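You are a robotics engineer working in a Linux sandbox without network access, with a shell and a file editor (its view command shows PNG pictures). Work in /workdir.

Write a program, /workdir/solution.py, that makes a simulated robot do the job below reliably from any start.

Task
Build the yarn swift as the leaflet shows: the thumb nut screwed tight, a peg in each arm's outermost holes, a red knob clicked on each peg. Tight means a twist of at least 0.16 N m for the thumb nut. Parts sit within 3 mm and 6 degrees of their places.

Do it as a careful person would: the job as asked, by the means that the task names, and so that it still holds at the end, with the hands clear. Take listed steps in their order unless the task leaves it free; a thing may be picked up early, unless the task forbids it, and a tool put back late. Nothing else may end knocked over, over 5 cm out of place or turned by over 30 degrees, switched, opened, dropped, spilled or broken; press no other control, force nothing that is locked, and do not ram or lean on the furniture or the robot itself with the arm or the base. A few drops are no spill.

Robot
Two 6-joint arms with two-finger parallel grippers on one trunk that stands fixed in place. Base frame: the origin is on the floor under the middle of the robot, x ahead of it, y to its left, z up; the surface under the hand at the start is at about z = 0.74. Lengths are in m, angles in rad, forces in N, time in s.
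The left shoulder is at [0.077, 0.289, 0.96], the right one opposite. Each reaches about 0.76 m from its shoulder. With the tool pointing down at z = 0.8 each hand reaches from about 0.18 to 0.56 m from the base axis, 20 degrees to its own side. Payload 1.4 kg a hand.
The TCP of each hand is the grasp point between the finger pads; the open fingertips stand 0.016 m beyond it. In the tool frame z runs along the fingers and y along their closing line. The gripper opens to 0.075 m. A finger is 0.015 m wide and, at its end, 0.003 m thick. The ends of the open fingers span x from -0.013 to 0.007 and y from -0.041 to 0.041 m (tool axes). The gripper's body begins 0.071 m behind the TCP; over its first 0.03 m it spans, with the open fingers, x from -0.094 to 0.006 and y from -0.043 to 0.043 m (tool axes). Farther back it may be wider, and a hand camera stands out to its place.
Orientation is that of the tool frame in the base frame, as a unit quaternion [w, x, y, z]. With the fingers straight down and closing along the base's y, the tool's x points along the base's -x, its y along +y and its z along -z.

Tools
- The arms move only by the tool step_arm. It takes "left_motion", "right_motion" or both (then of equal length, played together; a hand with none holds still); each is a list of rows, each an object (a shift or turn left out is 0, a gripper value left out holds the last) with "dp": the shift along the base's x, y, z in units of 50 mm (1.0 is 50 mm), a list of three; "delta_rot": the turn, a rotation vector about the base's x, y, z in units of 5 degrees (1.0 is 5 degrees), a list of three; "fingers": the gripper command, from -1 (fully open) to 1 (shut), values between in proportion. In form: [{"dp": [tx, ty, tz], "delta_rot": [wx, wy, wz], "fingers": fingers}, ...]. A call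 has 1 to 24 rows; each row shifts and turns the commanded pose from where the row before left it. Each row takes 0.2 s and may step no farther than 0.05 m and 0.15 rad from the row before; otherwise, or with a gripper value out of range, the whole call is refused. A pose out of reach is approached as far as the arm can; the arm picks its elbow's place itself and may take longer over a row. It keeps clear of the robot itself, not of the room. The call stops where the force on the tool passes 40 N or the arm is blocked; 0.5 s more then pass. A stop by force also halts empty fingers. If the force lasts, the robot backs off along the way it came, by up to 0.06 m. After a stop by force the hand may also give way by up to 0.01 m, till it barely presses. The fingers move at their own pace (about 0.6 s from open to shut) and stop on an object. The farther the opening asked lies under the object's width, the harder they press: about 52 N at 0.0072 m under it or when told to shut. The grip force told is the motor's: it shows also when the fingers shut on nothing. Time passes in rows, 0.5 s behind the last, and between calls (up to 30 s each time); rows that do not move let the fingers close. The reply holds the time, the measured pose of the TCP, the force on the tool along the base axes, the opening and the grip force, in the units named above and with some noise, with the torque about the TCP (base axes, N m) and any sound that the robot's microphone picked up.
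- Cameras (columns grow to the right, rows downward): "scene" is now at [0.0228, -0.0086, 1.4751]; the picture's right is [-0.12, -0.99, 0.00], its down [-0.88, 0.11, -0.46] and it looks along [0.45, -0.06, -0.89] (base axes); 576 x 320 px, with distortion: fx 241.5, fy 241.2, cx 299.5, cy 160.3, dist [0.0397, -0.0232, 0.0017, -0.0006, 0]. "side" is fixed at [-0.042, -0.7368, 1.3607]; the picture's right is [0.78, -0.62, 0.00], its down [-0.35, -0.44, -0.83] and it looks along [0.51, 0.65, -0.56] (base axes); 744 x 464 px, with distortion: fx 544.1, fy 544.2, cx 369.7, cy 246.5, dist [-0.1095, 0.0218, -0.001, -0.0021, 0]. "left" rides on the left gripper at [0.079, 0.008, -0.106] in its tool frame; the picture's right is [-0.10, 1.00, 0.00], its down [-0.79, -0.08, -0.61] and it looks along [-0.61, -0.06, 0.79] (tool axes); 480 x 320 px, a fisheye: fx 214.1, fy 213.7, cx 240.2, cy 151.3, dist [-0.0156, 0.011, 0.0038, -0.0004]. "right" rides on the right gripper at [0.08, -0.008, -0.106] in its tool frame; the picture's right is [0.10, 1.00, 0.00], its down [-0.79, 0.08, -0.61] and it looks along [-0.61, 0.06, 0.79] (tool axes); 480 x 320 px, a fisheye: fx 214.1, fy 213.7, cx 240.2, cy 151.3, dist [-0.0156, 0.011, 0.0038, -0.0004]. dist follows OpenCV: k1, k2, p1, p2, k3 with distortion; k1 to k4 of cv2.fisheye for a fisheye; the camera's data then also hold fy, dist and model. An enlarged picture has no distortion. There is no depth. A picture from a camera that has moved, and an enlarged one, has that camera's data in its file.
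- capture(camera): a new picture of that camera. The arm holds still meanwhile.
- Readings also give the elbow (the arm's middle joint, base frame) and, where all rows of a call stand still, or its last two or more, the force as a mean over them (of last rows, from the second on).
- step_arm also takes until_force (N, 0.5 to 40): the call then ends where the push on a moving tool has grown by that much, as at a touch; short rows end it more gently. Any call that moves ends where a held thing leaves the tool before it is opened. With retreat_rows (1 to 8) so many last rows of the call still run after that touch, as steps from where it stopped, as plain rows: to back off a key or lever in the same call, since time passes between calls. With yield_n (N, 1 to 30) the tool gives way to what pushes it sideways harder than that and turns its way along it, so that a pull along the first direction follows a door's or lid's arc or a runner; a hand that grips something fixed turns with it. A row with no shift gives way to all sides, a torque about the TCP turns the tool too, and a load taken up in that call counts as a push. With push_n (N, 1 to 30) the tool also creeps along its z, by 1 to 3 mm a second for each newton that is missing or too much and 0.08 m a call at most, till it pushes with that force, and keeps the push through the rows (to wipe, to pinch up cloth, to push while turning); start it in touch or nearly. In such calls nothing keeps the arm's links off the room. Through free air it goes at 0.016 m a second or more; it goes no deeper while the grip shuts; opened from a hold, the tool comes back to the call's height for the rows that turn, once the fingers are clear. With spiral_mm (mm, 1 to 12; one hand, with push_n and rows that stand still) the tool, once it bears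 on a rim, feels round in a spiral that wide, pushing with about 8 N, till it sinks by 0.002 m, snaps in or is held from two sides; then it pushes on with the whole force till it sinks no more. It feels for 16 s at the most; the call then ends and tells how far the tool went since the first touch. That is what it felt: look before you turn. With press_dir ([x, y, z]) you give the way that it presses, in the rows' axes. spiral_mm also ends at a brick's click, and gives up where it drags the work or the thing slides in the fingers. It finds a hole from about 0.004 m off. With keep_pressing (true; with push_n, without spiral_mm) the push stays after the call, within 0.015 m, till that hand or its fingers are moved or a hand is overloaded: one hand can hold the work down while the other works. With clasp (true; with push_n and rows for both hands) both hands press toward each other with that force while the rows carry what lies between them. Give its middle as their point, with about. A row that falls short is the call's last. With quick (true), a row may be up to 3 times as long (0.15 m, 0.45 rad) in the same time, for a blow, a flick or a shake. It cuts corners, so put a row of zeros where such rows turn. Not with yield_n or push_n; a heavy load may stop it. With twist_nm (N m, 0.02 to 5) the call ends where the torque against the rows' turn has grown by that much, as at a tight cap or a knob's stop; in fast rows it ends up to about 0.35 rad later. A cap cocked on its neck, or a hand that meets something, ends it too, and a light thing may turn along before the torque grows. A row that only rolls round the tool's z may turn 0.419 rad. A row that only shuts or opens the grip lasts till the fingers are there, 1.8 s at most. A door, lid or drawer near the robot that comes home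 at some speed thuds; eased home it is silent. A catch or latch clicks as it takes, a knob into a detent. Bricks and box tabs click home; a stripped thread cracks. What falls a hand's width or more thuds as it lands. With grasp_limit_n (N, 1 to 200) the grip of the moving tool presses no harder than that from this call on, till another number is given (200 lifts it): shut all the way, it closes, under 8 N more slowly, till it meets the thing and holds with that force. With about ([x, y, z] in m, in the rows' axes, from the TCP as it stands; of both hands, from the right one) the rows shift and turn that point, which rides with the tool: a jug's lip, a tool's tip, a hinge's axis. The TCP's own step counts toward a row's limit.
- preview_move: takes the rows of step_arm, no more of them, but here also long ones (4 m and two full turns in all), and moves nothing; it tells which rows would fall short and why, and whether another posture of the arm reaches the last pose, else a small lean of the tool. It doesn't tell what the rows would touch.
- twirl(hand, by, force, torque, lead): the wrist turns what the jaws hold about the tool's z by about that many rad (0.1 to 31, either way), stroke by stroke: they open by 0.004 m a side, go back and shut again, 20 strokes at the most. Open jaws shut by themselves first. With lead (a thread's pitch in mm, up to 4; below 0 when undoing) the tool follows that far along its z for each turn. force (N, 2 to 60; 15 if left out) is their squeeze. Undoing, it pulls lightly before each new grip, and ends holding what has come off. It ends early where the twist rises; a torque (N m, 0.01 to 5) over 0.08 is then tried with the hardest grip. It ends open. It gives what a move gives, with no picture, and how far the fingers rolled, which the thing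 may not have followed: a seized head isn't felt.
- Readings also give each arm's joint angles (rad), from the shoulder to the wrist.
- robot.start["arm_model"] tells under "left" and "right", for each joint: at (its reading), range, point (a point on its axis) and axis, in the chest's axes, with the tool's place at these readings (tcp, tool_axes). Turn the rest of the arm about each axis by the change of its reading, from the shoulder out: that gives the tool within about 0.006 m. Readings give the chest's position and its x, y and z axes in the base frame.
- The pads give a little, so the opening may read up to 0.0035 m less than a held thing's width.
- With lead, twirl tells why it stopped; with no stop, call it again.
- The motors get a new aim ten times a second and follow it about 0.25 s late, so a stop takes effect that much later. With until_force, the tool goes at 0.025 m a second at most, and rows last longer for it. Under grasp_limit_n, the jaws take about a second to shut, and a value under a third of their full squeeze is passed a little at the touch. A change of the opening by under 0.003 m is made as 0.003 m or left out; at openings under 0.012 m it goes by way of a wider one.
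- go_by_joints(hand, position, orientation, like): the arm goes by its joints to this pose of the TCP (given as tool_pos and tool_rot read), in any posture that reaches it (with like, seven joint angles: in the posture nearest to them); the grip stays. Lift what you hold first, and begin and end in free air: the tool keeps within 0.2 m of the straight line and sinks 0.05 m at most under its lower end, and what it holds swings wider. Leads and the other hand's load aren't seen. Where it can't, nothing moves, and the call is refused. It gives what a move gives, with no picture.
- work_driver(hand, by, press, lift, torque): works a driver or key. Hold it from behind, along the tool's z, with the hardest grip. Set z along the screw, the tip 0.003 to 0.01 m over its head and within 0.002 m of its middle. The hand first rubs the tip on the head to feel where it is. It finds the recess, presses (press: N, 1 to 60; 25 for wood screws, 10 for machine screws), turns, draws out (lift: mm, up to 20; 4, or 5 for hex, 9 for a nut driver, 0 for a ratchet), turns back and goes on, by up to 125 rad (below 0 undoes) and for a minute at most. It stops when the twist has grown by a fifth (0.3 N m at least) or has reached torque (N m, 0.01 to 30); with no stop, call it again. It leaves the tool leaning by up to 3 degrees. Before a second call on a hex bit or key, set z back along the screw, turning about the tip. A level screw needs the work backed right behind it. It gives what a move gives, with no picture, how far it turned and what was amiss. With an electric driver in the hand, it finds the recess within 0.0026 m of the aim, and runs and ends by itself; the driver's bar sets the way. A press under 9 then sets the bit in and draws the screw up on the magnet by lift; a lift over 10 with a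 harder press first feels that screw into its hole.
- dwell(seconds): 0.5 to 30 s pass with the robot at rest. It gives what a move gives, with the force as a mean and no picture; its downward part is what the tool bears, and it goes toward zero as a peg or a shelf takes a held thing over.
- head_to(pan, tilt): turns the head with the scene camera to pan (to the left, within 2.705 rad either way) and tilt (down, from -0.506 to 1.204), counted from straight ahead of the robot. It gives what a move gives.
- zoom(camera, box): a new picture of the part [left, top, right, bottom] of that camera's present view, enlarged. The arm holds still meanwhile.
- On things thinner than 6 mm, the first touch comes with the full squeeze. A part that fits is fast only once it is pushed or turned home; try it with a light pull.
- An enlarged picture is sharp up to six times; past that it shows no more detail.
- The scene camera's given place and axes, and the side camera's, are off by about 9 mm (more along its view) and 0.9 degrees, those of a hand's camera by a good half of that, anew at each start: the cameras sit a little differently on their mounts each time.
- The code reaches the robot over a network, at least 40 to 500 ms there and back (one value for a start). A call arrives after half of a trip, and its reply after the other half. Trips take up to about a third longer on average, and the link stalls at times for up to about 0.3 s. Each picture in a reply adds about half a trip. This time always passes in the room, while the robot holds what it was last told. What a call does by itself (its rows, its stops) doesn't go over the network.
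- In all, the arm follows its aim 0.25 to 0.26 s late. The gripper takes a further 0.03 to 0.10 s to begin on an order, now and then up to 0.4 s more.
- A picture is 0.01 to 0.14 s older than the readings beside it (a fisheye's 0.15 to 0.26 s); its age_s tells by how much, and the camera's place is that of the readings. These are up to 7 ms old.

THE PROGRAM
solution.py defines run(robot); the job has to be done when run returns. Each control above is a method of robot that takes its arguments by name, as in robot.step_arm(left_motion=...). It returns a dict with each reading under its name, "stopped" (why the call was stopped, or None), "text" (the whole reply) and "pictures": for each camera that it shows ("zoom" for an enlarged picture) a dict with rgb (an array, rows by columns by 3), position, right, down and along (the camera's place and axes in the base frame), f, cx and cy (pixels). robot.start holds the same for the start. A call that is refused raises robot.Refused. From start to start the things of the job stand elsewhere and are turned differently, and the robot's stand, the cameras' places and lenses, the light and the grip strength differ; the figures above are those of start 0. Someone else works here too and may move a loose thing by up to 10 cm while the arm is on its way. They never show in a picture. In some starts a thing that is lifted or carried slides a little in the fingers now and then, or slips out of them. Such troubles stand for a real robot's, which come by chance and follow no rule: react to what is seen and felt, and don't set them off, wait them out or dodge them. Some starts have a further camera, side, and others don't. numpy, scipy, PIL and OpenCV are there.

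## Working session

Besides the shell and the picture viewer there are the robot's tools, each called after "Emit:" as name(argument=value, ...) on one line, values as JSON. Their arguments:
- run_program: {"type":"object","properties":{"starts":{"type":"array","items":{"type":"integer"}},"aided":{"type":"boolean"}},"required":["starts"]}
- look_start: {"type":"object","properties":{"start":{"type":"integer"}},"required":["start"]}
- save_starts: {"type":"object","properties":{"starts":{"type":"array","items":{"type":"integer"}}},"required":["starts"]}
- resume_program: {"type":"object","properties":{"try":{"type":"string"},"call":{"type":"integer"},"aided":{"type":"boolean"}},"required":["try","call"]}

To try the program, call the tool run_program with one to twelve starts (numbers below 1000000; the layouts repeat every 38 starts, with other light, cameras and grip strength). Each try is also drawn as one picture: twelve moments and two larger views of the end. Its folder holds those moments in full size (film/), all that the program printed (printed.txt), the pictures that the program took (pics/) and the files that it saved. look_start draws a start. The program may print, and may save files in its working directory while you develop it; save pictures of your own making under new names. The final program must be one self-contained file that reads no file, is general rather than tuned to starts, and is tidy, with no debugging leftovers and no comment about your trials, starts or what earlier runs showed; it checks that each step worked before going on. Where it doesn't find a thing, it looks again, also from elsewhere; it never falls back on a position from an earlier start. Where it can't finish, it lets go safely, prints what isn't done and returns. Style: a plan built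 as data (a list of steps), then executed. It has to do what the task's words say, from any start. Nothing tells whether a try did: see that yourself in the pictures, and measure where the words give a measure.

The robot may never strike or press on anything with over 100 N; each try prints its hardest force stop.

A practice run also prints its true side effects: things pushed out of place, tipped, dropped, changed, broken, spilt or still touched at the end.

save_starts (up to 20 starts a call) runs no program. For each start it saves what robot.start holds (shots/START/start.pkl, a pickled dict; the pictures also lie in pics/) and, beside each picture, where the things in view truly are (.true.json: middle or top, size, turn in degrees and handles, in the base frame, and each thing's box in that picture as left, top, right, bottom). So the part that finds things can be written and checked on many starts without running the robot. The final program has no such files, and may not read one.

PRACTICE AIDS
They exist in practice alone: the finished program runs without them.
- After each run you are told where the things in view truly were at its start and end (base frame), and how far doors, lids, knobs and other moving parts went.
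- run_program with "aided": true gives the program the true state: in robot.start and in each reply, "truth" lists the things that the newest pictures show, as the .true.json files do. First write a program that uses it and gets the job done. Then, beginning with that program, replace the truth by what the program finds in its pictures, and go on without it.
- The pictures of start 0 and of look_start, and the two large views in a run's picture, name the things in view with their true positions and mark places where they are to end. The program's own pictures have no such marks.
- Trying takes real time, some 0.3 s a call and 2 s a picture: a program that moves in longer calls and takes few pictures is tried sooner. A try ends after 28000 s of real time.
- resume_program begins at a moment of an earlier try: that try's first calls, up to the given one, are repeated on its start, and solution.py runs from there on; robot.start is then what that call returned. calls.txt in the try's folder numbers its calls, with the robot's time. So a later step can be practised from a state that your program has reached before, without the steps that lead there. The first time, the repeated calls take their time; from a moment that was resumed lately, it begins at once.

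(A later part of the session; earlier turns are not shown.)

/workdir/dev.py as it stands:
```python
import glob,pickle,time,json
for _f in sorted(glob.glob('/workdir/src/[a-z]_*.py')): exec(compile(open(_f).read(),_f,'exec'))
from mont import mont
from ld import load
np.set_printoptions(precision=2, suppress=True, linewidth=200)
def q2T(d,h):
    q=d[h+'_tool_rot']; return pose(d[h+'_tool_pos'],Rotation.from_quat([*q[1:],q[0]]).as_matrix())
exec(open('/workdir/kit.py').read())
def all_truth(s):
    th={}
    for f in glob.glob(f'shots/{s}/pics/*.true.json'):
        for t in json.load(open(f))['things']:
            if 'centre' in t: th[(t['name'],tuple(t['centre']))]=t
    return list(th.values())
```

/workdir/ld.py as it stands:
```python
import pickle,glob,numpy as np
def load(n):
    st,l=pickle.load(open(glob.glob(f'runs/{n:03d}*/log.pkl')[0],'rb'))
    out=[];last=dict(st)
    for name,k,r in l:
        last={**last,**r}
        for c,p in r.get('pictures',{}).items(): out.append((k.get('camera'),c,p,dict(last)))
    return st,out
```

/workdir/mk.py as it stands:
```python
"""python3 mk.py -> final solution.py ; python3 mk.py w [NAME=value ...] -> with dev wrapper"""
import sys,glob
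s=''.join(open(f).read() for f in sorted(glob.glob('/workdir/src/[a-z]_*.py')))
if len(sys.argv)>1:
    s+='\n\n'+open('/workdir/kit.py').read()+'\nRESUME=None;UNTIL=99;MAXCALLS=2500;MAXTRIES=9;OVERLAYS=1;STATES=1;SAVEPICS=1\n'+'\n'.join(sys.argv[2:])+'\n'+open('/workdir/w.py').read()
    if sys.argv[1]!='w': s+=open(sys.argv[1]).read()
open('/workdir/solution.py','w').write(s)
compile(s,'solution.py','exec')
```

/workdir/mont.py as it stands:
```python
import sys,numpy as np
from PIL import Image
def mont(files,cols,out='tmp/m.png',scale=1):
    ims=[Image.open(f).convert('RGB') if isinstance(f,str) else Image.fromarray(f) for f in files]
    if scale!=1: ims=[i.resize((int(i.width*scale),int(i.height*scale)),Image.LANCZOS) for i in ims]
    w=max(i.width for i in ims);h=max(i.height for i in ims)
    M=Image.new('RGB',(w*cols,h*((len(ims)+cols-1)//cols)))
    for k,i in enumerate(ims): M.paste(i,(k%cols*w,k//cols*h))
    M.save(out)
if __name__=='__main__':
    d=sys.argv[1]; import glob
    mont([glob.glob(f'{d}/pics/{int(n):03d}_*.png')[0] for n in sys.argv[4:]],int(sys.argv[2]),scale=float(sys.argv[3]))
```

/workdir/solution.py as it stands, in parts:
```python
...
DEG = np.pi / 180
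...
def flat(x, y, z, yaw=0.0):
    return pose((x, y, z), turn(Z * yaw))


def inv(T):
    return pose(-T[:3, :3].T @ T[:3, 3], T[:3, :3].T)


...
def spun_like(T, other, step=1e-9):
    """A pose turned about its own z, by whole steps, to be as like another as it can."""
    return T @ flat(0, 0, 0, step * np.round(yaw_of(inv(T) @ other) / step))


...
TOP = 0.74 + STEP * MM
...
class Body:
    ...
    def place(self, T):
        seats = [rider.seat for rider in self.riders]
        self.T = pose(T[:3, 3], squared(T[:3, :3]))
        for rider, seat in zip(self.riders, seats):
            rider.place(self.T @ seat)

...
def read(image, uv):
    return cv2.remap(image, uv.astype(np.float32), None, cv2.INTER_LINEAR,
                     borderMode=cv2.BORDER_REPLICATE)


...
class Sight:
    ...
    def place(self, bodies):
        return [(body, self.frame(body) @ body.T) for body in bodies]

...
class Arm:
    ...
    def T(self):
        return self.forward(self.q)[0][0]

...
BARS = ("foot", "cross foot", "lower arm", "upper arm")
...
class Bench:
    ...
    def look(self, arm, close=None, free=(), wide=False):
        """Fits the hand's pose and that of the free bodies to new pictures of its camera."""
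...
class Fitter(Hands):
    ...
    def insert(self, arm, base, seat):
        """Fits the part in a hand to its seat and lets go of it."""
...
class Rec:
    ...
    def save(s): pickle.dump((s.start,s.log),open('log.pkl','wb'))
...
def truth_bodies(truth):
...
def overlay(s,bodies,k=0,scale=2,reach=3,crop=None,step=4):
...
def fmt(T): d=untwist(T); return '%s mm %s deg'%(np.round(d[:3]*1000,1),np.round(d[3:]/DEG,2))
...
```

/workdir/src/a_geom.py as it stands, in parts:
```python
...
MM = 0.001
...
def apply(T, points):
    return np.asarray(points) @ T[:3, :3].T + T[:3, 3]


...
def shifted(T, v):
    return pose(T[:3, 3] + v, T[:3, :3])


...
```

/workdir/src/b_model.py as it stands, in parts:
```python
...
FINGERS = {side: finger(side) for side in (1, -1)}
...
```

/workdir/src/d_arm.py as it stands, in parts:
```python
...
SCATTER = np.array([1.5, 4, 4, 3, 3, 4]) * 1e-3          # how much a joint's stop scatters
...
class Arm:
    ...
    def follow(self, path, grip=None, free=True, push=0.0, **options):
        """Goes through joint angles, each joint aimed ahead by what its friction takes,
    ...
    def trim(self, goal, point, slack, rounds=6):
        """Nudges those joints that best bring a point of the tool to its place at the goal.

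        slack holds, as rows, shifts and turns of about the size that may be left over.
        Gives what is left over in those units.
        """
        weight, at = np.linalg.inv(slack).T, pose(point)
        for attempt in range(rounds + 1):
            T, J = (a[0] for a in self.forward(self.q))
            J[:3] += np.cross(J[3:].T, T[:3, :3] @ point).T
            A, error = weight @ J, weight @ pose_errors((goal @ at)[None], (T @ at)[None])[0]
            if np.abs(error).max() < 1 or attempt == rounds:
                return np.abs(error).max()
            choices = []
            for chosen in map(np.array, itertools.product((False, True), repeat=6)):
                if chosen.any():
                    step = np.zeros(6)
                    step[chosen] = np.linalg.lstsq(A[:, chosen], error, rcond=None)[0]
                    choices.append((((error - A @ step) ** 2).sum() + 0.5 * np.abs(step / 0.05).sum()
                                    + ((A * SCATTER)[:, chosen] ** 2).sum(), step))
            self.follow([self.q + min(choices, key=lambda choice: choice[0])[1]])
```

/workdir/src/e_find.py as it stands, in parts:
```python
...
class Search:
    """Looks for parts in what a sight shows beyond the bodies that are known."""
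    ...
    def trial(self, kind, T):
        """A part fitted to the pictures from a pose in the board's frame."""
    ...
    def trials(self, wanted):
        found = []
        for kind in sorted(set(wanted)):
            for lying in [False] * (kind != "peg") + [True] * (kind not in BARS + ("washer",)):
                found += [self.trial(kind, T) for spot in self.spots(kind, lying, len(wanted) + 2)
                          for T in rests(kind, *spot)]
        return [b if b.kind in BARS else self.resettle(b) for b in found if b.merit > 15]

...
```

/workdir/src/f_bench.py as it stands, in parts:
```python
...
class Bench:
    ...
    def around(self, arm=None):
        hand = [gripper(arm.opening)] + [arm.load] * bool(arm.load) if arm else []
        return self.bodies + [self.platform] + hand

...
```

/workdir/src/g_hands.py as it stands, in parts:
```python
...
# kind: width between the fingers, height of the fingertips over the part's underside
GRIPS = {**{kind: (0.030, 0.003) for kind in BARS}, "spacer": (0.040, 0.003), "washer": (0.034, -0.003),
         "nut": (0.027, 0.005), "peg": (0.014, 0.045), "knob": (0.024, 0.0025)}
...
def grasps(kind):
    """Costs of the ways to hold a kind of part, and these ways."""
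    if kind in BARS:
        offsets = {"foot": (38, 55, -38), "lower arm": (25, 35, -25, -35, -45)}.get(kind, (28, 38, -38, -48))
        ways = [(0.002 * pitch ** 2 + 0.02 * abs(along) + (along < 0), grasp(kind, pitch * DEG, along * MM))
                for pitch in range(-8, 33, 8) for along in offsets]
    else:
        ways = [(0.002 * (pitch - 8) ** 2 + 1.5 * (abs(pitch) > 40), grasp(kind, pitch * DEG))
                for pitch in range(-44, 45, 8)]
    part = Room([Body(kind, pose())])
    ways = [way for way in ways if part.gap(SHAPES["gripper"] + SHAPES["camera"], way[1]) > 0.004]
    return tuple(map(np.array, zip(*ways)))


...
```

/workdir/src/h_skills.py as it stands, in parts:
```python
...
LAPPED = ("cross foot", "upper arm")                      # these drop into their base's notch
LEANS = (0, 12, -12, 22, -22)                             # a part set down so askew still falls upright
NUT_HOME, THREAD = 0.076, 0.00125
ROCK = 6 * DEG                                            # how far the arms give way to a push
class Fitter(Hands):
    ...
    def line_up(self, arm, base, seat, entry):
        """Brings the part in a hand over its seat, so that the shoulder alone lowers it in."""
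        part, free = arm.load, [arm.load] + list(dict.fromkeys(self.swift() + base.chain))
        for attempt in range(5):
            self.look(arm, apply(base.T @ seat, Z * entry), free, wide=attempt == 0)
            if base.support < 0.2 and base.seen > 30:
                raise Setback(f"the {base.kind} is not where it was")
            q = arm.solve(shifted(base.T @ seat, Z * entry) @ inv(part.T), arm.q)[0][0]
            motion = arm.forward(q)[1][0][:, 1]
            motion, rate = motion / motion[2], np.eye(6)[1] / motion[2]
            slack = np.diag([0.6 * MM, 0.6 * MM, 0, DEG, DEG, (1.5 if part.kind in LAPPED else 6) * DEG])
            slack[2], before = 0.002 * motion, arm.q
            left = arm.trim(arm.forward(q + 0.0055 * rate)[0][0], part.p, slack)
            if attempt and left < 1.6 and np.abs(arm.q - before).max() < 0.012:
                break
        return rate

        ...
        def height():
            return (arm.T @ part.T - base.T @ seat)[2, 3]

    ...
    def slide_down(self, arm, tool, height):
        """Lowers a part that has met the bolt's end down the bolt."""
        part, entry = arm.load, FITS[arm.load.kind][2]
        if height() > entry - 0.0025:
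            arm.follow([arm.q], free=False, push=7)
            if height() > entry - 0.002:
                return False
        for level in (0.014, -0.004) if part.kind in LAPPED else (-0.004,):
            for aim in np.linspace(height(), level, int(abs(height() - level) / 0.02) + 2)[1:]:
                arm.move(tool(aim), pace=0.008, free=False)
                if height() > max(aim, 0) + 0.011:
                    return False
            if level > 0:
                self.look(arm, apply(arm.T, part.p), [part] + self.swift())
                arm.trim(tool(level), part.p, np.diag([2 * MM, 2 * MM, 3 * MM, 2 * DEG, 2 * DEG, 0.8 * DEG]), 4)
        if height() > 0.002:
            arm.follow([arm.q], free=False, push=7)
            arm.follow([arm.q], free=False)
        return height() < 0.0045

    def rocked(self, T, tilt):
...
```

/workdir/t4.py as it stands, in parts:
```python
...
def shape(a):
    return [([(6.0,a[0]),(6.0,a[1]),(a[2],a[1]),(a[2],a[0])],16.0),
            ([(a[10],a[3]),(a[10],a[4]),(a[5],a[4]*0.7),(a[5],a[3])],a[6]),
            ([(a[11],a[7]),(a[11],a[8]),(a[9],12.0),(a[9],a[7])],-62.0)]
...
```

```bash
cd /workdir && cut -c1-230 runs/028_start15/printed.txt | head -170
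```

```text
   1 survey
   2  travel left [250, 360, 1020] off [2.5 1.3 -1.8 0.1 -0.3 0]
   3  travel right [250, -380, 1020] off [2.3 -4.0 -4.5 -0.4 0.5 0.3]
   6  find 0.35 | cross foot@[468, 300, 749] t0 0.82 E[13,5,0]y-1t0/0 | upper arm@[531, -198, 749] t0 0.78 E[6,-3,0]y-1t0/0 | lower arm@[538, 235, 749] t0 0.72 E[13,0,0]y-1t0/0 | foot@[393, 19, 749] t0 0.83  
   6  find 0.55 | lower arm@[532, 233, 749] t0 0.80 E[7,-2,0]y-1t0/0 | cross foot@[463, 293, 749] t0 0.86 E[8,-2,0]y-1t0/0 | upper arm@[529, -198, 749] t0 0.77 E[4,-3,0]y-0t0/0 | foot@[391, 18, 749] t0 0.88  | washer@[383, 209, 75
   6  view_from left -0.100 0.220 70
   7   travel left [300, 239, 929] off [-0.8 1.2 6.2 0.4 -0.7 0.6]
   9   calibrate left [-3.5  1.1 10.6] mm [-0.05  0.05  0.46] deg off [13 1 3 3 1 -6]
   9  view_from right -0.100 0.220 70
  10   travel left [250, 360, 1020] off [2.2 1.7 -2.6 0.2 0.3 -0.5]
  11   travel right [300, -201, 929] off [-1.4 0.7 3.7 0.8 -0.3 -0.6]
  13   calibrate right [-8.7  1.2 -2.6] mm [-0.34  0.06  0.24] deg off [6.5 -2.1 4.0 -2.6 -1.2 1.3]
#### done: find the parts 13 calls
== checkpoint real 30s call 13
  13 take <c3.4 left cross foot@[463, 293, 749] pitch 0 along 27 roll 0 tilt 0>
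  14  travel right [250, -380, 1020] off [1.1 1.1 -0.9 -0.1 0 0.6]
  15  travel left [464, 266, 818] off [-0.2 3.0 1.6 -0.2 0.2 0]
  15  inspect left cross foot@[463, 293, 749]
  17   look [-0.1 -0.9 1.3 -0.1 -0.2 0] board 0.97 | cross foot [-0.1 -0.5 0 0 0 0.2] 0.96/354 E[7,-2,0]y-0t0/0
  19  trim 1 x [-2.1 0.2 -3.6 0.3 0.2 0.3] -> [0 -0.3 -0.5 0 -0.3 0.3] left 0.4
  20  grip 0.000 ->0.0295
  20  forget cross foot@[462, 293, 749]
  21  -> take True
  21 insert left foot@[391, 18, 749] 
  22  travel left [372, 0, 870] off [3.7 0.4 0.2 0 -0.3 0.4]
  22  line_up left foot@[391, 18, 749]  0.081
  24   look [-0.8 -0.5 -1.7 0.4 -0.2 -0.3] board 0.95 | cross foot [-0.3 -0.2 -3.3 0 -3.3 0.4] 0.74/284 E[5,-3,0]y-1t3/4 | foot [0 0.3 0 0 0 -0.1] 0.83/269 E[6,-2,0]y-1t0/0
  27   trim 3 x [5.2 -1.0 -9.5 1.2 -3.0 0.2] -> [-0.4 -0.2 -0.5 -0.3 -0.5 -0.9] left 0.6
  28   look [1.0 0.9 -0.7 0.4 -0.2 -0.1] board 1.00 | cross foot [0.1 0 0.2 0 0.2 0] 0.78/169 E[4,-4,1]y-1t0/1 | foot [0 0.7 0 0 0 -0.2] 0.93/129 E[5,-2,0]y-1t0/0
  29   trim 1 x [-2.0 -1.6 -0.1 -0.8 -0.2 -1.1] -> [0.1 0.1 1.2 -0.1 -1.1 -1.1] left 1.0
  30   look [0.3 -0.1 0 0.1 0 0] board 0.95 | cross foot [-0.1 0 -0.1 0 0.2 0] 0.76/169 E[4,-4,0]y-1t1/2 | foot [0 -0.4 0 0 0 0.1] 0.93/130 E[5,-2,0]y-1t0/0
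  32   trim 2 x [0.1 0.4 1.3 -0.4 -1.0 -1.1] -> [0.3 -0.2 1.0 -0.5 -0.9 -1.3] left 0.9
  33  soft  short of goal [-1.3 0.5 -1.7 0.4 0.2 0] F [-1.4 0.7 0.5] tz -0.02 open 0.0293
  33  slide_down left  
  34   soft  short of goal [1.2 -0.8 1.6 0 -0.5 -0.1] F [4.4 -5.0 -1.6] tz 0.04 open 0.0293
  35   soft  short of goal [1.8 -1.1 1.1 -0.1 -0.4 -0.1] F [-0.2 -0.7 1.5] tz 0.02 open 0.0293
  36   soft  short of goal [0.5 -1.4 1.5 -0.2 -0.4 -0.2] F [0.2 0 1.1] tz 0.01 open 0.0293
  37   soft  short of goal [1.7 -0.7 2.2 -0.2 -0.3 0.1] F [-0.1 -0.4 1.3] tz 0.02 open 0.0293
  39   look [0.9 0.6 0.7 -0.4 0.1 0.4] board 0.99 | cross foot [2.3 -0.1 -0.4 -0.1 -1.6 -0.2] 0.79/237 E[3,-5,0]y-1t2/2 | foot [2.4 -1.5 0 0 0 0] 0.66/473 E[5,-2,0]y-1t0/0
  40   trim 1 x [2.2 2.9 2.2 1.3 -1.6 -0.2] -> [0.5 1.2 1.0 0.9 -1.1 -0.4] left 0.6
  41   soft  short of goal [-0.2 -0.3 -3.6 0 -0.5 0] F [0.9 -0.3 5.8] tz -0.03 open 0.0293
  41   -> slide_down True
  41  let_go left 0.093
  42   grip 0.042 ->0.0422
  45  look [-1.8 -0.2 -1.0 0.2 -0.3 -0.2] board 0.94 | foot [0.4 -3.9 0 0 0 0] 0.75/351 E[5,-1,0]y-1t0/0
#### done: lap the cross foot over the foot 32 calls
== checkpoint real 83s call 45
  45 take <c2.6 right spacer@[243, 201, 749] pitch 20 along 0 roll 0 tilt 0>
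  46  travel left [250, 360, 1020] off [2.2 -0.1 -1.2 -0.6 0.4 0.2]
  48  travel right [242, 197, 819] off [3.1 -0.3 0 -0.1 -0.3 -1.0]
  48  inspect right spacer@[243, 201, 749]
  50   look [2.2 -4.4 -8.4 -1.3 -1.0 0.5] board 0.97 | spacer [0.3 -0.2 0 0 0 -0.1] 0.89/101 E[7,0,0]t0/0
  53  trim 2 x [-0.7 0.3 -1.8 -0.1 0.1 0.4] -> [0.6 -0.2 0.6 -0.4 0.2 0.1] left 0.4
  54  grip 0.000 ->0.0385
  54  forget spacer@[243, 201, 749]
  55  -> take True
  55 insert right foot@[392, 24, 749] 
  56  travel right [389, 21, 878] off [-5.0 2.3 3.8 0.6 -0.1 0.5]
  56  line_up right foot@[392, 24, 749]  0.072
  58   look [-0.8 -0.2 3.4 0 0.5 -0.2] board 0.92 | spacer [3.4 0 -8.8 -0.3 -3.2 0] 0.77/129 E[6,-1,0]t2/1 | foot [-0.2 -0.2 0 0 0 0.1] 0.86/379 E[6,-1,0]y-1t0/0
  61   trim 3 x [-5.0 1.6 -5.0 -0.9 1.4 0.8] -> [0.4 -0.1 1.1 -0.4 0.4 1.2] left 0.6
  62   look [0.9 -0.3 0.3 0 0 -0.3] board 0.39 | spacer [0.3 0 -0.2 -0.1 0 0] 0.72/85 E[6,-1,0]t1/1 | foot [0.5 0 0 0 0 -0.1] 0.82/198 E[5,-1,0]y-1t0/0
  64   trim 2 x [-1.1 0.4 1.1 -0.4 0.5 1.4] -> [-0.4 -0.4 0.9 -0.7 0.2 2.6] left 0.8
  65   look [-0.1 0.3 0 -0.1 0.1 0] board 0.36 | spacer [0 0 0.1 0.1 -0.2 0] 0.64/84 E[6,-1,0]t2/1 | foot [0.1 -0.2 0 0 0 -0.1] 0.78/199 E[5,-1,0]y-1t0/0
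  65   trim 0 x [-0.1 -0.4 0.8 -0.8 0.2 2.6] -> [-0.1 -0.4 0.8 -0.8 0.2 2.6] left 0.9
  66  soft  short of goal [-0.5 -1.0 -3.0 -0.3 0.4 -0.1] F [-0.9 -1.8 1.2] tz 0.04 open 0.0385
  66  slide_down right  
  67   soft  short of goal [0 -0.5 -3.4 -0.4 0.3 0.4] F [1.0 0.3 1.8] tz -0.05 open 0.0385
  68   soft  short of goal [0.2 -0.3 -2.2 -0.3 0.5 0.2] F [0.2 -0.1 1.5] tz -0.04 open 0.0385
  69   soft  short of goal [0.5 -0.5 -3.2 -0.4 0.5 0.1] F [0.7 0.6 2.3] tz -0.06 open 0.0385
  70   soft  short of goal [0.7 -0.2 -5.3 -0.4 0.6 0.1] F [0.4 0.4 3.4] tz -0.03 open 0.0385
  70   -> slide_down True
  70  let_go right 0.084
  71   grip 0.051 ->0.0515
  74  look [0.1 -0.5 -1.0 0.1 0 0.2] board 0.92 | foot [-0.6 0.1 0 0 0 0.2] 0.93/340 E[6,-1,0]y-1t0/0
#### done: put the spacer on the bolt 29 calls
== checkpoint real 126s call 74
  74 take <c2.2 left washer@[383, 209, 757] pitch 12 along 0 roll 0 tilt 0>
  75  travel right [250, -380, 1020] off [0.3 -3.8 -1.8 0.4 0.4 -0.7]
  76  travel left [381, 210, 821] off [0.2 -1.1 2.3 -0.4 -0.5 -0.1]
  76  inspect left washer@[383, 209, 757]
  78   look [1.5 1.2 2.1 -1.0 0.9 -0.1] board 0.76 | washer [-1.0 0.2 0 0 0 0.5] 0.95/111 E[7,0,0]t0/0
  80  trim 1 x [0.4 -2.8 -1.5 -0.6 0.3 -0.2] -> [0.6 -1.3 -0.3 0.1 0.1 -0.2] left 0.7
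  81  grip 0.000 ->0.0323
  81  forget washer@[382, 210, 757]
  82  -> take True
  82 insert left foot@[393, 24, 749] 
  83  travel left [391, 26, 873] off [3.3 3.0 0.4 0.5 -0.1 0.5]
  83  line_up left foot@[393, 24, 749]  0.038
  85   look [-0.7 -1.6 0.8 1.0 0.3 0.1] board 0.82 | washer [0.7 -0.1 0.6 0 -0.6 0] 0.63/102 E[6,-2,1]t0/1 | foot [-0.8 0.1 0 0 0 0.1] 0.79/140 E[6,-2,0]y-0t0/0
  91   trim 6 x [5 3 -15 -1 -1 0] -> [0 -0.1 0.8 -0.9 -1.7 -4.0] left 1.6
  92   look [-1.0 0 -0.4 0 0 -0.1] board 0.93 | washer [-0.1 0 0.1 0.2 0.2 0] 0.75/65 E[5,-3,1]t1/1 | foot [0.6 -0.1 0 0 0 -0.1] 0.47/60 E[6,-1,0]y-1t0/0
  98   trim 6 x [0.7 0.2 1.2 -1.2 -1.7 -4.1] -> [-0.6 -0.4 0.7 -1.5 -1.3 -2.3] left 1.4
  99   look [-0.1 -0.2 -0.1 -0.1 0 0.1] board 0.76 | washer [0.1 0 0 0.1 -0.1 0] 0.74/66 E[6,-2,2]t1/1 | foot [0 0.1 0 0 0 0] 0.44/59 E[6,-1,0]y-1t0/0
 105   trim 6 x [-0.7 -0.3 0.9 -1.4 -1.2 -2.4] -> [0.7 0.1 0.4 -1.4 -1.4 -2.7] left 1.4
 106  soft  short of goal [-1.1 0.1 -0.6 0.3 0.2 -0.1] F [-4.5 3.2 0.4] tz -0.02 open 0.0323
 106  slide_down left  
 107   soft  short of goal [0.4 0.1 0.8 -0.3 -0.6 0] F [4.9 -4.0 -0.9] tz 0.05 open 0.0323
 108   soft  short of goal [-0.1 -0.5 -8.0 -0.5 -0.3 0] F [-0.2 0.3 6.4] tz 0.02 open 0.0323
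 109   push 7 short of goal [0.6 0.4 -0.1 0 -0.1 0.2] F [-4.0 2.6 5.0] tz -0.02 open 0.0323
 110   soft  short of goal [0 0.7 -1.2 0.1 0.1 0] F [-3.5 2.1 0.3] tz -0.04 open 0.0323
 110   -> slide_down False
the washer did not go in; once more
 111  soft  short of goal [-1.9 0.7 2.6 0.1 -0.2 0] F [-0.7 -0.6 -3.2] tz 0.01 open 0.0323
 111  line_up left foot@[393, 24, 749]  0.038
 113   look [-0.3 0.1 -0.9 0.1 -0.1 -0.2] board 0.83 | washer [0 -0.1 0.1 -0.2 -0.2 0] 0.60/99 E[6,-2,2]t0/1 | foot [-0.6 -0.8 0 0 0 0.1] 0.74/114 E[6,-2,0]y-0t0/0
 114   trim 1 x [0.8 -0.4 -3.0 -0.2 -0.7 0.2] -> [-0.3 0.2 -1.1 -0.1 -0.5 0.2] left 0.6
 115   look [-0.3 -0.3 1.6 -0.1 -0.2 0] board 0.67 | washer [0 0 0 0 0.1 0] 0.58/67 E[5,-2,1]t0/1 | foot [0.5 -0.1 0 0 0 -0.1] 0.57/53 E[5,-2,0]y-1t0/0
 116   trim 1 x [-0.2 0.9 -2.7 -0.1 -0.4 0.1] -> [0 0.4 -0.6 -0.5 -0.3 1.2] left 0.5
 117   look [0 0.4 0 0 0 0.2] board 0.82 | washer [-0.1 0 0 0.2 0.2 0] 0.67/69 E[5,-2,1]t0/1 | foot [0.3 0.1 0 0 0 0] 0.54/63 E[5,-2,0]y-1t0/0
 117   trim 0 x [-0.2 0 -0.7 -0.7 -0.4 1.0] -> [-0.2 0 -0.7 -0.7 -0.4 1.0] left 0.8
 118  soft  short of goal [0 0.2 2.8 -0.1 -0.1 0] F [-4.1 3.2 -0.2] tz 0.02 open 0.0323
 118  slide_down left  
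 119   soft  short of goal [1.2 0.1 -2.6 -0.1 -0.4 -0.1] F [3.2 -2.4 0.5] tz -0.02 open 0.0323
 120   soft  short of goal [0.7 0.3 -8.2 -0.6 -0.3 0] F [0.7 0 9.4] tz -0.04 open 0.0323
 121   push 7 short of goal [1.4 0.6 -0.2 -0.1 -0.2 0.1] F [-4.4 3.5 5.3] tz -0.02 open 0.0323
 122   soft  short of goal [-0.3 0.7 -1.4 0.1 0 0.2] F [-3.6 3.9 0.4] tz -0.03 open 0.0323
 122   -> slide_down False
the washer did not go in; once more
 123  soft  short of goal [-0.4 0.8 2.5 -0.2 -0.3 -0.1] F [-0.1 0 -2.8] tz 0.04 open 0.0323
 123  line_up left foot@[393, 24, 749]  0.038
 125   look [0.4 -0.4 -1.8 0.1 0.3 -0.2] board 0.85 | washer [0 0 0 -0.1 0 0] 0.66/104 E[6,-3,2]t1/1 | foot [-1.7 0.1 0 0 0 0.1] 0.79/126 E[6,-2,0]y-0t0/0
 127   trim 2 x [1.8 -1.2 -2.2 -0.7 -1.2 0.1] -> [0.2 0.1 -1.3 -0.6 -0.8 1.0] left 0.9
 128   look [0.1 0.4 1.3 -0.1 -0.1 0.1] board 0.62 | washer [0.1 0 0 -0.1 -0.2 0] 0.65/65 E[6,-2,1]t0/1 | foot [0.6 0.2 0 0 0 -0.1] 0.67/55 E[6,-2,0]y-1t0/0
 129   trim 1 x [-0.6 0.1 -2.6 -0.3 -0.6 0.8] -> [0.9 -0.3 1.9 -0.6 -1.1 0.8] left 1.0
 130  soft  short of goal [-1.0 0.6 -1.3 0.2 0.3 -0.1] F [-2.3 2.1 1.4] tz 0.00 open 0.0323
 130  slide_down left  
 131   soft  short of goal [-0.3 -1.0 1.5 -0.3 -0.3 0.1] F [0.4 -1.5 1.8] tz -0.03 open 0.0323
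 132   soft  short of goal [1.5 0.4 -8.1 -0.1 -0.3 -0.1] F [0.2 -0.7 7.7] tz -0.04 open 0.0323
 133   push 7 short of goal [0.1 -0.5 0.1 0 0 0] F [-2.9 2.7 5.9] tz 0.02 open 0.0323
 134   soft  short of goal [-0.3 0.8 -1.4 0 0 0.1] F [-1.0 1.6 2.3] tz -0.01 open 0.0323
 134   -> slide_down False
the washer did not go in; once more
 135  soft  short of goal [-3.2 -0.5 2.5 -0.6 -0.1 -0.3] F [-0.9 0.1 -2.6] tz 0.03 open 0.0323
 135  line_up left foot@[394, 23, 749]  0.038
 137   look [-0.7 -0.6 -1.3 0 0.2 -0.1] board 0.87 | washer [0 0 -0.1 0.1 0.2 0] 0.65/105 E[6,-3,1]t1/1 | foot [-0.5 -0.6 0 0 0 0.1] 0.79/128 E[5,-2,0]y-0t0/0
 143   trim 6 x [-0.4 -1.1 -2.5 -1.2 -0.9 -0.2] -> [-0.3 0.3 -0.7 -1.3 -0.7 2.0] left 1.4
 144   look [1.0 1.5 1.5 0.1 -0.4 0.3] board 0.82 | washer [0 0 0 0 0.1 0] 0.65/68 E[5,-2,2]t1/2 | foot [0.4 0.2 0 0 0 0] 0.55/64 E[5,-1,0]y-0t0/0
 150   trim 6 x [-1.8 -1.0 -2.2 -1.6 -0.4 1.6] -> [0.1 -0.3 1.0 -1.5 -1.2 -1.3] left 1.4
 151   look [-0.5 -0.5 -0.2 0 0 -0.1] board 0.77 | washer [0 0 0 0.1 0 0] 0.75/65 E[5,-3,1]t1/1 | foot [0.1 0.1 0 0 0 0] 0.56/59 E[5,-1,0]y-0t0/0
 157   trim 6 x [0.4 0.2 1.2 -1.5 -1.1 -1.1] -> [0.2 1.2 0.7 -1.3 -1.1 -2.1] left 2.2
 158   look [-0.2 -0.2 0.1 0 0 0] board 0.90 | washer [0 0 -0.1 0 -0.1 0] 0.72/67 E[5,-3,2]t1/1 | foot [0 0.1 0 0 0 0] 0.54/61 E[5,-1,0]y-0t0/0
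 164   trim 6 x [0.4 1.3 0.7 -1.2 -1.1 -2.1] -> [-0.1 -0.2 0.1 -1.6 -1.1 -0.7] left 1.6
 165   look [-0.4 0.1 -0.2 0 0 0.1] board 0.87 | washer [0 0 0 0 0 0] 0.73/66 E[5,-2,1]t1/1 | foot [0.1 -0.2 0 0 0 0] 0.58/64 E[5,-1,0]y-0t0/0
 171   trim 6 x [0.4 -0.1 0.3 -1.6 -1.1 -0.8] -> [-0.3 0 -0.2 -1.6 -0.9 -0.2] left 1.6
 172  soft  short of goal [-0.6 1.4 -2.5 0.3 0.4 0.1] F [-3.5 2.7 0.5] tz -0.01 open 0.0323
 172  slide_down left  
 173   soft  short of goal [-0.2 0.5 0.6 -0.1 0 0.2] F [4.1 -3.1 0.3] tz 0.07 open 0.0323
 174   soft  short of goal [-0.4 0.6 -8.0 -0.3 -0.1 0] F [1.3 -2.2 8.8] tz 0.00 open 0.0323
 175   push 7 short of goal [0.8 0 0.2 -0.2 -0.1 0.1] F [-3.4 3.0 6.6] tz 0.00 open 0.0323
 176   soft  short of goal [-0.5 0.3 -1.4 0.1 0.1 0] F [-3.5 2.3 0.7] tz 0.03 open 0.0323
 176   -> slide_down False
the washer did not go in; once more
 177  soft  short of goal [-1.5 1.8 1.1 0.4 0.1 0.2] F [-0.3 -0.2 -2.8] tz 0.00 open 0.0323
put the washer on the bolt: the washer does not go in
 177 recover
 178  soft  short of goal [0.6 1.1 0.7 -0.2 0.1 0.1] F [1.8 -1.1 -0.2] tz -0.01 open 0.0323
== checkpoint real 297s call 179
 179 put_aside left
 179  set_down left 
 180   travel left [402, 258, 796] off [1.2 -0.6 0.1 -0.7 0.1 0]
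 182   look [2.3 -1.6 -0.7 -1.0 -0.1 -0.4] board 0.53 | washer [0.3 0 -0.1 -0.1 0.1 0] 0.95/110 E[7,-1,1]t12/12
 183   soft  short of goal [-0.5 1.2 -2.4 0.2 -0.2 0] F [1.3 0.2 6.2] tz -0.05 open 0.0323
 183   let_go left 0.050
 184    grip 0.045 ->0.0453
 185   inspect left washer@[403, 257, 749]
 187    look [0 0.7 -1.0 0.2 -0.1 0.1] board 0.61 | washer [0.6 0.4 0 0 0 0.3] 0.89/108 E[7,-2,0]t0/0
 187 relocate washer@[404, 257, 749]
put the washer on the bolt: no hand can take the washer
 187 recover
```

```bash
cd /workdir && ls runs/028_start15 | head -80 | tr '\n' ' '; cat > mo.py <<'E'
import sys,glob
from mont import mont
d=sorted(glob.glob('runs/%s*'%sys.argv[1]))[0]
mont([f'{d}/o{int(n):04d}.jpg' for n in sys.argv[3:]],int(sys.argv[2]))
E
python3 mo.py 028 1 50 58
```

```text
calls.txt film film.png log.pkl look0017.pkl look0024.pkl look0028.pkl look0030.pkl look0039.pkl look0045.pkl look0050.pkl look0058.pkl look0062.pkl look0065.pkl look0074.pkl look0078.pkl look0085.pkl look0092.pkl look0099.pkl look0113.pkl look0115.pkl look0117.pkl look0125.pkl look0128.pkl look0137.pkl look0144.pkl look0151.pkl look0158.pkl look0165.pkl look0182.pkl look0187.pkl o0006.jpg o0009.jpg o0013.jpg o0017.jpg o0024.jpg o0028.jpg o0030.jpg o0039.jpg o0045.jpg o0050.jpg o0058.jpg o0062.jpg o0065.jpg o0074.jpg o0078.jpg o0085.jpg o0092.jpg o0099.jpg o0113.jpg o0115.jpg o0117.jpg o0125.jpg o0128.jpg o0137.jpg o0144.jpg o0151.jpg o0158.jpg o0165.jpg o0182.jpg o0187.jpg pics printed.txt solution.py state_13.pkl state_179.pkl state_45.pkl state_74.pkl 
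```

View /workdir/tmp/m.png

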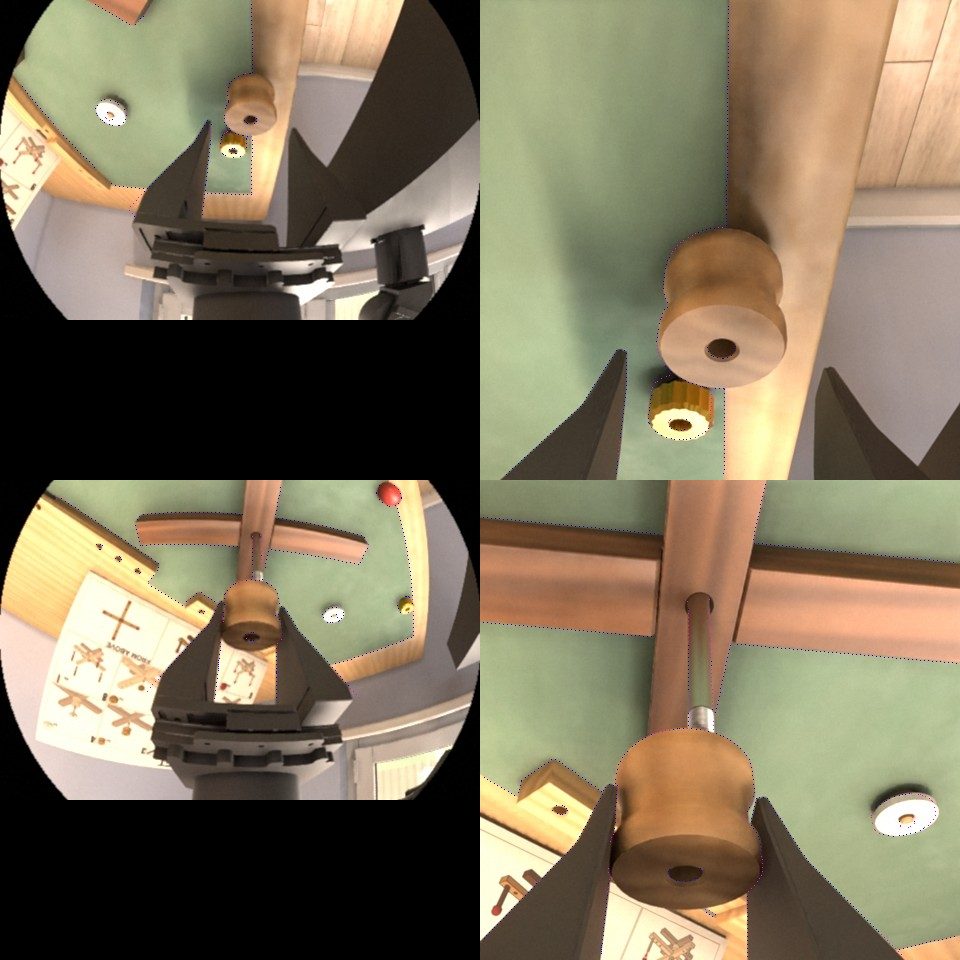

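```bash
cd /workdir && cat > rp.py <<'E'
exec(open('dev.py').read())
import sys
class Replay(Rec):
    def __init__(s,d,n):
        s.start,log=pickle.load(open(d+'/log.pkl','rb')); s.full=log; s.log=[]
        base=0
        import re
        m=re.findall(r"RESUME=\('[^']*', ?(\d+)\)",open(d+'/solution.py').read()); s.base=int(m[-1]) if m else 0
        k=n-s.base; s.q=[]
        while k>0 and log[k-1][0] in('capture','zoom'):
            s.q.insert(0,log[k-1]); k-=1
        s.truth=[t for _,_,r in s.q for t in r.get('truth',[])]
    def __getattr__(s,n):
        if n not in('capture','zoom'): raise AttributeError(n)
        def f(**k):
            while s.q[0][0]!=n: s.q.pop(0)
            r=copy.deepcopy(s.q.pop(0)[2])
            for p in r['pictures'].values():
                if p['rgb'].ndim<3: p['rgb']=cv2.imdecode(p['rgb'],1)
            return r
        return f
def state(run,n,name='look%04d.pkl'):
    d=sorted(glob.glob('/workdir/runs/%s*'%run))[0]; r=Replay(d,n)
    class U(pickle.Unpickler):
        def persistent_load(s,i): return r if i=='ROBOT' else globals()[i]
    return U(open(d+'/'+name%n,'rb')).load()
def sv(sight,bodies,scale=1):
    ims=[overlay(sight,bodies,k,scale,step=4) for k in range(len(sight.views))]
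    H=max(i.shape[0] for i in ims); Image.fromarray(np.hstack([np.pad(i,((0,H-i.shape[0]),(0,0),(0,0))) for i in ims])).save('tmp/m.png')
E
cat > t13.py <<'E'
exec(open('rp.py').read())
for n in (17,50,78):
  for tru in (0,1):
    b,(arm,close,free,wide)=state('028',n)
    if tru:
        tb=truth_bodies(all_truth(15))
        for x in b.bodies:
            c=[t for t in tb if t.kind==x.kind]; t=min(c,key=lambda t:np.linalg.norm(t.p-x.p))
            if x.kind=='foot' and n>17: t.T=flat(.390,.024,TOP,-45*DEG)
            if x.base is None: x.place(spun_like(t.T,x.T,np.pi if x.kind in BARS else 1e-9))
        arm.error[6:8]-=[.006,-.002]
    s=b.look(arm,close,free,wide); print(n,tru,fmt(inv(s.C)@free[0].T),'| hand z',arm.T[2,3]*1000, 'reading',arm.reading[2,3]*1000)
E
python3 t13.py; sed -n 48,60p runs/028_start15/calls.txt | cut -c1-200
```

```text
17 0 [ -0.8 -70.  157.9] mm [-110.61  -99.34  -34.45] deg | hand z 817.764204594122 reading 815.1
17 1 [ -0.9 -69.8 157.7] mm [-110.94  -99.49  -34.69] deg | hand z 817.3756422817166 reading 815.1
50 0 [  9.  -51.2 176.2] mm [-86.29 -99.76 -51.28] deg | hand z 810.756727202818 reading 817.2
50 1 [  9.  -50.9 175.3] mm [-86.56 -99.94 -50.95] deg | hand z 810.0443651296893 reading 817.2
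78 0 [  1.  -50.4 165.5] mm [-102.99  -92.22  -41.9 ] deg | hand z 820.7196296741237 reading 821.2
78 1 [  1.  -50.6 166. ] mm [-102.63  -93.49  -41.74] deg | hand z 821.1596029143454 reading 821.2
48 91.5 s step_arm
49 91.6 s capture
50 91.8 s zoom
51 94.1 s step_arm
52 95.4 s step_arm
53 96.7 s step_arm
54 98.3 s step_arm
55 100.0 s step_arm
56 102.9 s step_arm
57 103.0 s capture
58 103.2 s zoom
59 105.1 s step_arm
60 106.4 s step_arm
```

```bash
cd /workdir && python3 - <<'E'
def sub(p,a,b):
    s=open(p).read(); assert s.count(a)==1,(p,a,s.count(a)); open(p,'w').write(s.replace(a,b))
open('ed.py','w').write('''def sub(p,a,b):
    import glob
    p=glob.glob('/workdir/src/%s_*.py'%p)[0] if len(p)==1 else p
    s=open(p).read(); assert s.count(a)==1,(p,a,s.count(a)); open(p,'w').write(s.replace(a,b))
''')
from ed import sub
sub('g','"washer": (0.034, -0.003),','"washer": (0.034, 0.0015),')
sub('g','''                for pitch in range(-44, 45, 8)]
''','''                for pitch in range(-44, 45, 8)]
    if kind == "washer":                                  # on its post it can be taken deeper
        ways += [(cost - 1.5, shifted(T, -Z * 0.004)) for cost, T in ways]
''')
sub('h','''NUT_HOME,''','''ASKEW = {"spacer": 1.2, "washer": 3, "nut": 2, "peg": 1.5, "knob": 2.5}     # degrees it may lean going on
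NUT_HOME,''')
sub('h','''            slack = np.diag([0.6 * MM, 0.6 * MM, 0, DEG, DEG, (1.5 if part.kind in LAPPED else 6) * DEG])
''','''            askew, spin = ASKEW.get(part.kind, 1.5) * DEG, (1.5 if part.kind in LAPPED else 8) * DEG
            slack = np.diag([0.6 * MM, 0.6 * MM, 0, askew, askew, spin])
''')
sub('h','''        if height() > 0.002:
            arm.follow([arm.q], free=False, push=7)
            arm.follow([arm.q], free=False)
        return height() < 0.0045
''','''        tips = apply(inv(part.T), np.vstack([solid.corners for solid in FINGERS[1]]))[:, 2].min()
        if height() + min(tips, 0) > 0.002:
            arm.follow([arm.q], free=False, push=7)
            arm.follow([arm.q], free=False)
        return height() + min(tips, 0) < 0.0045
''')
sub('d','''                    choices.append((((error - A @ step) ** 2).sum() + 0.5 * np.abs(step / 0.05).sum()
                                    + ((A * SCATTER)[:, chosen] ** 2).sum(), step))
            self.follow([self.q + min(choices, key=lambda choice: choice[0])[1]])
''','''                    scatter = ((A * SCATTER)[:, chosen] ** 2).sum() * (0.3 if attempt < rounds - 3 else 1)
                    choices.append((((error - A @ step) ** 2).sum() + 0.3 * np.abs(step / 0.05).sum()
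                                    + scatter, step))
            cost, step = min(choices, key=lambda choice: choice[0])
            if cost > error @ error:
                return np.abs(error).max()
            self.follow([self.q + step])
''')
E
python3 mk.py w MAXTRIES=2 "RESUME=('028_start15',74)"
```

```text
Traceback (most recent call last):
  File "<stdin>", line 15, in <module>
  File "/workdir/ed.py", line 4, in sub
    s=open(p).read(); assert s.count(a)==1,(p,a,s.count(a)); open(p,'w').write(s.replace(a,b))
                             ^^^^^^^^^^^^^
AssertionError: ('/workdir/src/h_skills.py', 'NUT_HOME,', 3)
```

Emit:
resume_program(try="028_start15", call=74, aided=true)

```text
start 15: the program ran to its end; ended at 190 s after 37 calls; force stops 0; side effects: none; picture: runs/029_start15/film.png
truly, at the start (base frame, m): cross foot middle [0.455, 0.295, 0.758], turned -88.0 degrees; swift spacer middle [0.236, 0.201, 0.766], turned 20.0 degrees; thrust washer middle [0.375, 0.21, 0.76], turned -90.0 degrees; swift arm middle [0.525, 0.235, 0.758], turned -90.0 degrees; swift arm middle [0.525, -0.195, 0.758], turned -90.0 degrees; swift peg middle [0.44, -0.212, 0.796], turned -90.0 degrees; swift peg middle [0.44, -0.257, 0.796], turned -90.0 degrees; swift peg middle [0.44, -0.302, 0.796], turned -90.0 degrees; swift peg middle [0.44, -0.347, 0.796], turned -90.0 degrees; thumb nut middle [0.254, 0.266, 0.758], turned 10.0 degrees; peg knob middle [0.479, -0.308, 0.759], turned -159.0 degrees; peg knob middle [0.442, -0.151, 0.759], turned 90.0 degrees; peg knob middle [0.243, 0.061, 0.759], turned 115.0 degrees; peg knob middle [0.327, -0.133, 0.759], turned -34.0 degrees; swift foot middle [0.385, 0.02, 0.794], turned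 -45.0 degrees; swift project board middle [0.395, 0.02, 0.753], turned -90.0 degrees
truly, at the end (base frame, m): cross foot middle [0.387, 0.026, 0.758], turned -135.0 degrees; swift spacer middle [0.387, 0.026, 0.784], turned -12.0 degrees; thrust washer middle [0.387, 0.026, 0.804], turned -121.0 degrees; swift arm middle [0.525, 0.235, 0.758], turned -90.0 degrees; swift arm middle [0.525, -0.195, 0.758], turned -90.0 degrees; swift peg middle [0.44, -0.212, 0.796], turned -90.0 degrees; swift peg middle [0.44, -0.257, 0.796], turned -90.0 degrees; swift peg middle [0.44, -0.302, 0.796], turned -90.0 degrees; swift peg middle [0.44, -0.347, 0.796], turned -90.0 degrees; thumb nut middle [0.254, 0.266, 0.758], turned 10.0 degrees; peg knob middle [0.479, -0.308, 0.759], turned -159.0 degrees; peg knob middle [0.442, -0.151, 0.759], turned 90.0 degrees; peg knob middle [0.243, 0.061, 0.759], turned 115.0 degrees; peg knob middle [0.327, -0.133, 0.759], turned -34.0 degrees; red jumper middle [0.433, -0.649, 0.767], its own corners (two of the hem, then the upper outer ends) [[0.442, -0.556, 0.745], [0.486, -0.761, 0.742], [0.423, -0.67, 0.741], [0.411, -0.657, 0.741]], the middle of its top edge [0.505, -0.673, 0.742], 15% lying open; swift foot middle [0.387, 0.026, 0.794], turned -45.0 degrees
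[5,-3,1]t1/1 | foot [0.4 -0.1 0 0 0 0] 0.38/53 E[6,-1,0]y-1t0/0
  91   trim 1 x [1.8 0.6 2.2 0 0.1 -1.8] -> [0.1 0 -1.1 -0.1 0.8 0.1] left 0.7
  92   look [-0.6 0 -0.1 -0.1 -0.1 0.2] board 0.64 | washer [0 0 -0.1 0 0 0.1] 0.57/67 E[6,-2,2]t2/2 | foot [0.4 0.4 0 0 0 0] 0.36/47 E[6,-1,0]y-0t0/0
  92   trim 0 x [0.1 0 -1.0 0 0.9 -0.1] -> [0.1 0 -1.0 0 0.9 -0.1] left 0.8
  93  soft  short of goal [-0.4 0.7 -0.9 0.3 0.3 0] F [-2.5 2.3 0.7] tz -0.05 open 0.0323
  93  slide_down left  
  94   soft  short of goal [0.8 -0.4 -1.8 -0.1 -0.1 0] F [-0.6 -0.7 2.2] tz 0.05 open 0.0323
  95   soft  short of goal [1.4 -0.6 -6.9 -0.2 0.1 0] F [0.3 -0.7 7.8] tz 0.01 open 0.0323
  96   push 7 short of goal [0.1 -0.2 -0.2 0 -0.1 0] F [1.3 -0.9 7.3] tz -0.01 open 0.0323
  97   soft  short of goal [-0.6 0.1 -1.4 0.2 0.1 0] F [-0.5 -0.4 3.5] tz -0.02 open 0.0323
  97   -> slide_down True
  97  let_go left 0.050
  98   grip 0.045 ->0.0453
 101  look [0.3 -0.6 -0.1 -0.1 0.1 0] board 1.00 | foot [-0.5 0 0 0 0 0.1] 0.90/249 E[6,-3,0]y-0t0/0
#### done: put the washer on the bolt 27 calls
== checkpoint real 160s call 101
 101 take <c7.5 left lower arm@[532, 233, 749] pitch 8 along 25 roll 0 tilt 0>
 102  travel left [532, 210, 819] off [-3.1 -5.5 1.6 -0.2 0 -0.4]
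 102  inspect left lower arm@[532, 233, 749]
 104   look [3.1 2.4 1.3 -0.1 -0.3 0.1] board 0.94 | lower arm [-0.1 -0.1 0 0 0 0.1] 0.99/385 E[7,-2,0]y-0t0/0
 104  -> take False
 104 relocate lower arm@[531, 38, 749]
put the arm with its notch up on the bolt: no hand can take the lower arm
 104 recover
 105  soft  short of goal [-1.2 0.1 -0.6 0.1 0.2 0] F [-1.6 0.4 0.2] tz -0.03 open 0.0453
 106  grip 0.059 ->0.0594
== checkpoint real 177s call 107
 107 relocate lower arm@[531, 38, 749]
put the arm with its notch up on the bolt: no hand can take the lower arm
 107 recover
 108  soft  short of goal [-0.3 0.3 0 0 0 0] F [2.8 0.6 -0.4] tz 0.01 open 0.0594
 109  grip 0.073 ->0.0735
 110 give_up
 111  travel left [250, 360, 1020] off [2.6 2.5 -2.5 -0.6 0.1 0]
Not done: put the arm with its notch up on the bolt; lap the other arm over it; put the thumb nut on the bolt; screw the thumb nut tight; push peg 1 into an outermost hole; push peg 2 into an outermost hole; push peg 3 into an outermost hole; push peg 4 into an outermost hole; click knob 1 onto a peg; click knob 2 onto a peg; click knob 3 onto a peg; click knob 4 onto a peg; turn the arms into line with the feet; take the hands away and check the swift
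total calls 111 real 184s
```

```bash
cd /workdir && python3 - <<'E'
from ed import sub
sub('h','''NUT_HOME, THREAD =''','''ASKEW = {"spacer": 1.2, "washer": 3, "nut": 2, "peg": 1.5, "knob": 2.5}     # degrees it may lean going on
NUT_HOME, THREAD =''')
sub('h','''            slack = np.diag([0.6 * MM, 0.6 * MM, 0, DEG, DEG, (1.5 if part.kind in LAPPED else 6) * DEG])
''','''            askew, spin = ASKEW.get(part.kind, 1.5) * DEG, (1.5 if part.kind in LAPPED else 8) * DEG
            slack = np.diag([0.6 * MM, 0.6 * MM, 0, askew, askew, spin])
''')
sub('h','''        if height() > 0.002:
            arm.follow([arm.q], free=False, push=7)
            arm.follow([arm.q], free=False)
        return height() < 0.0045
''','''        tips = apply(inv(part.T), np.vstack([solid.corners for solid in FINGERS[1]]))[:, 2].min()
        if height() + min(tips, 0) > 0.002:
            arm.follow([arm.q], free=False, push=7)
            arm.follow([arm.q], free=False)
        return height() + min(tips, 0) < 0.0045
''')
sub('d','''                    choices.append((((error - A @ step) ** 2).sum() + 0.5 * np.abs(step / 0.05).sum()
                                    + ((A * SCATTER)[:, chosen] ** 2).sum(), step))
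            self.follow([self.q + min(choices, key=lambda choice: choice[0])[1]])
''','''                    scatter = ((A * SCATTER)[:, chosen] ** 2).sum() * (0.3 if attempt < rounds - 3 else 1)
                    choices.append((((error - A @ step) ** 2).sum() + 0.3 * np.abs(step / 0.05).sum()
                                    + scatter, step))
            cost, step = min(choices, key=lambda choice: choice[0])
            if cost > error @ error:
                return np.abs(error).max()
            self.follow([self.q + step])
''')
E
cat > t13.py <<'E'
exec(open('rp.py').read())
b,(arm,close,free,wide)=state('029',104); part=free[0]
s=b.look(arm,close,free,wide)
search = Search(s, [body for body in b.around(arm) if body is not part])
best = search.trial(part.kind, inv(search.board.T) @ part.T)
for x in [best]+search.trials([part.kind]): print(fmt(x.T),'tot %.0f mean %.2f sup %.2f/%d merit %.0f'%(x.total,x.mean,x.support,x.seen,x.merit))
sv(s,b.around(arm))
E
python3 t13.py
```

```text
[532.3 232.6 749. ] mm [  0.     0.   -90.45] deg tot 1434 mean 0.31 sup 0.99/384 merit 1849
[532.3 232.6 749. ] mm [ 0.   -0.   89.55] deg tot 1435 mean 0.31 sup 0.99/384 merit 1854
[530.9  37.6 749. ] mm [ 0.   -0.   89.56] deg tot 2096 mean 0.24 sup 0.64/237 merit 1973
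[533. 319. 749.] mm [ 0.   -0.   89.54] deg tot 1512 mean 0.32 sup 0.69/369 merit 1490
```

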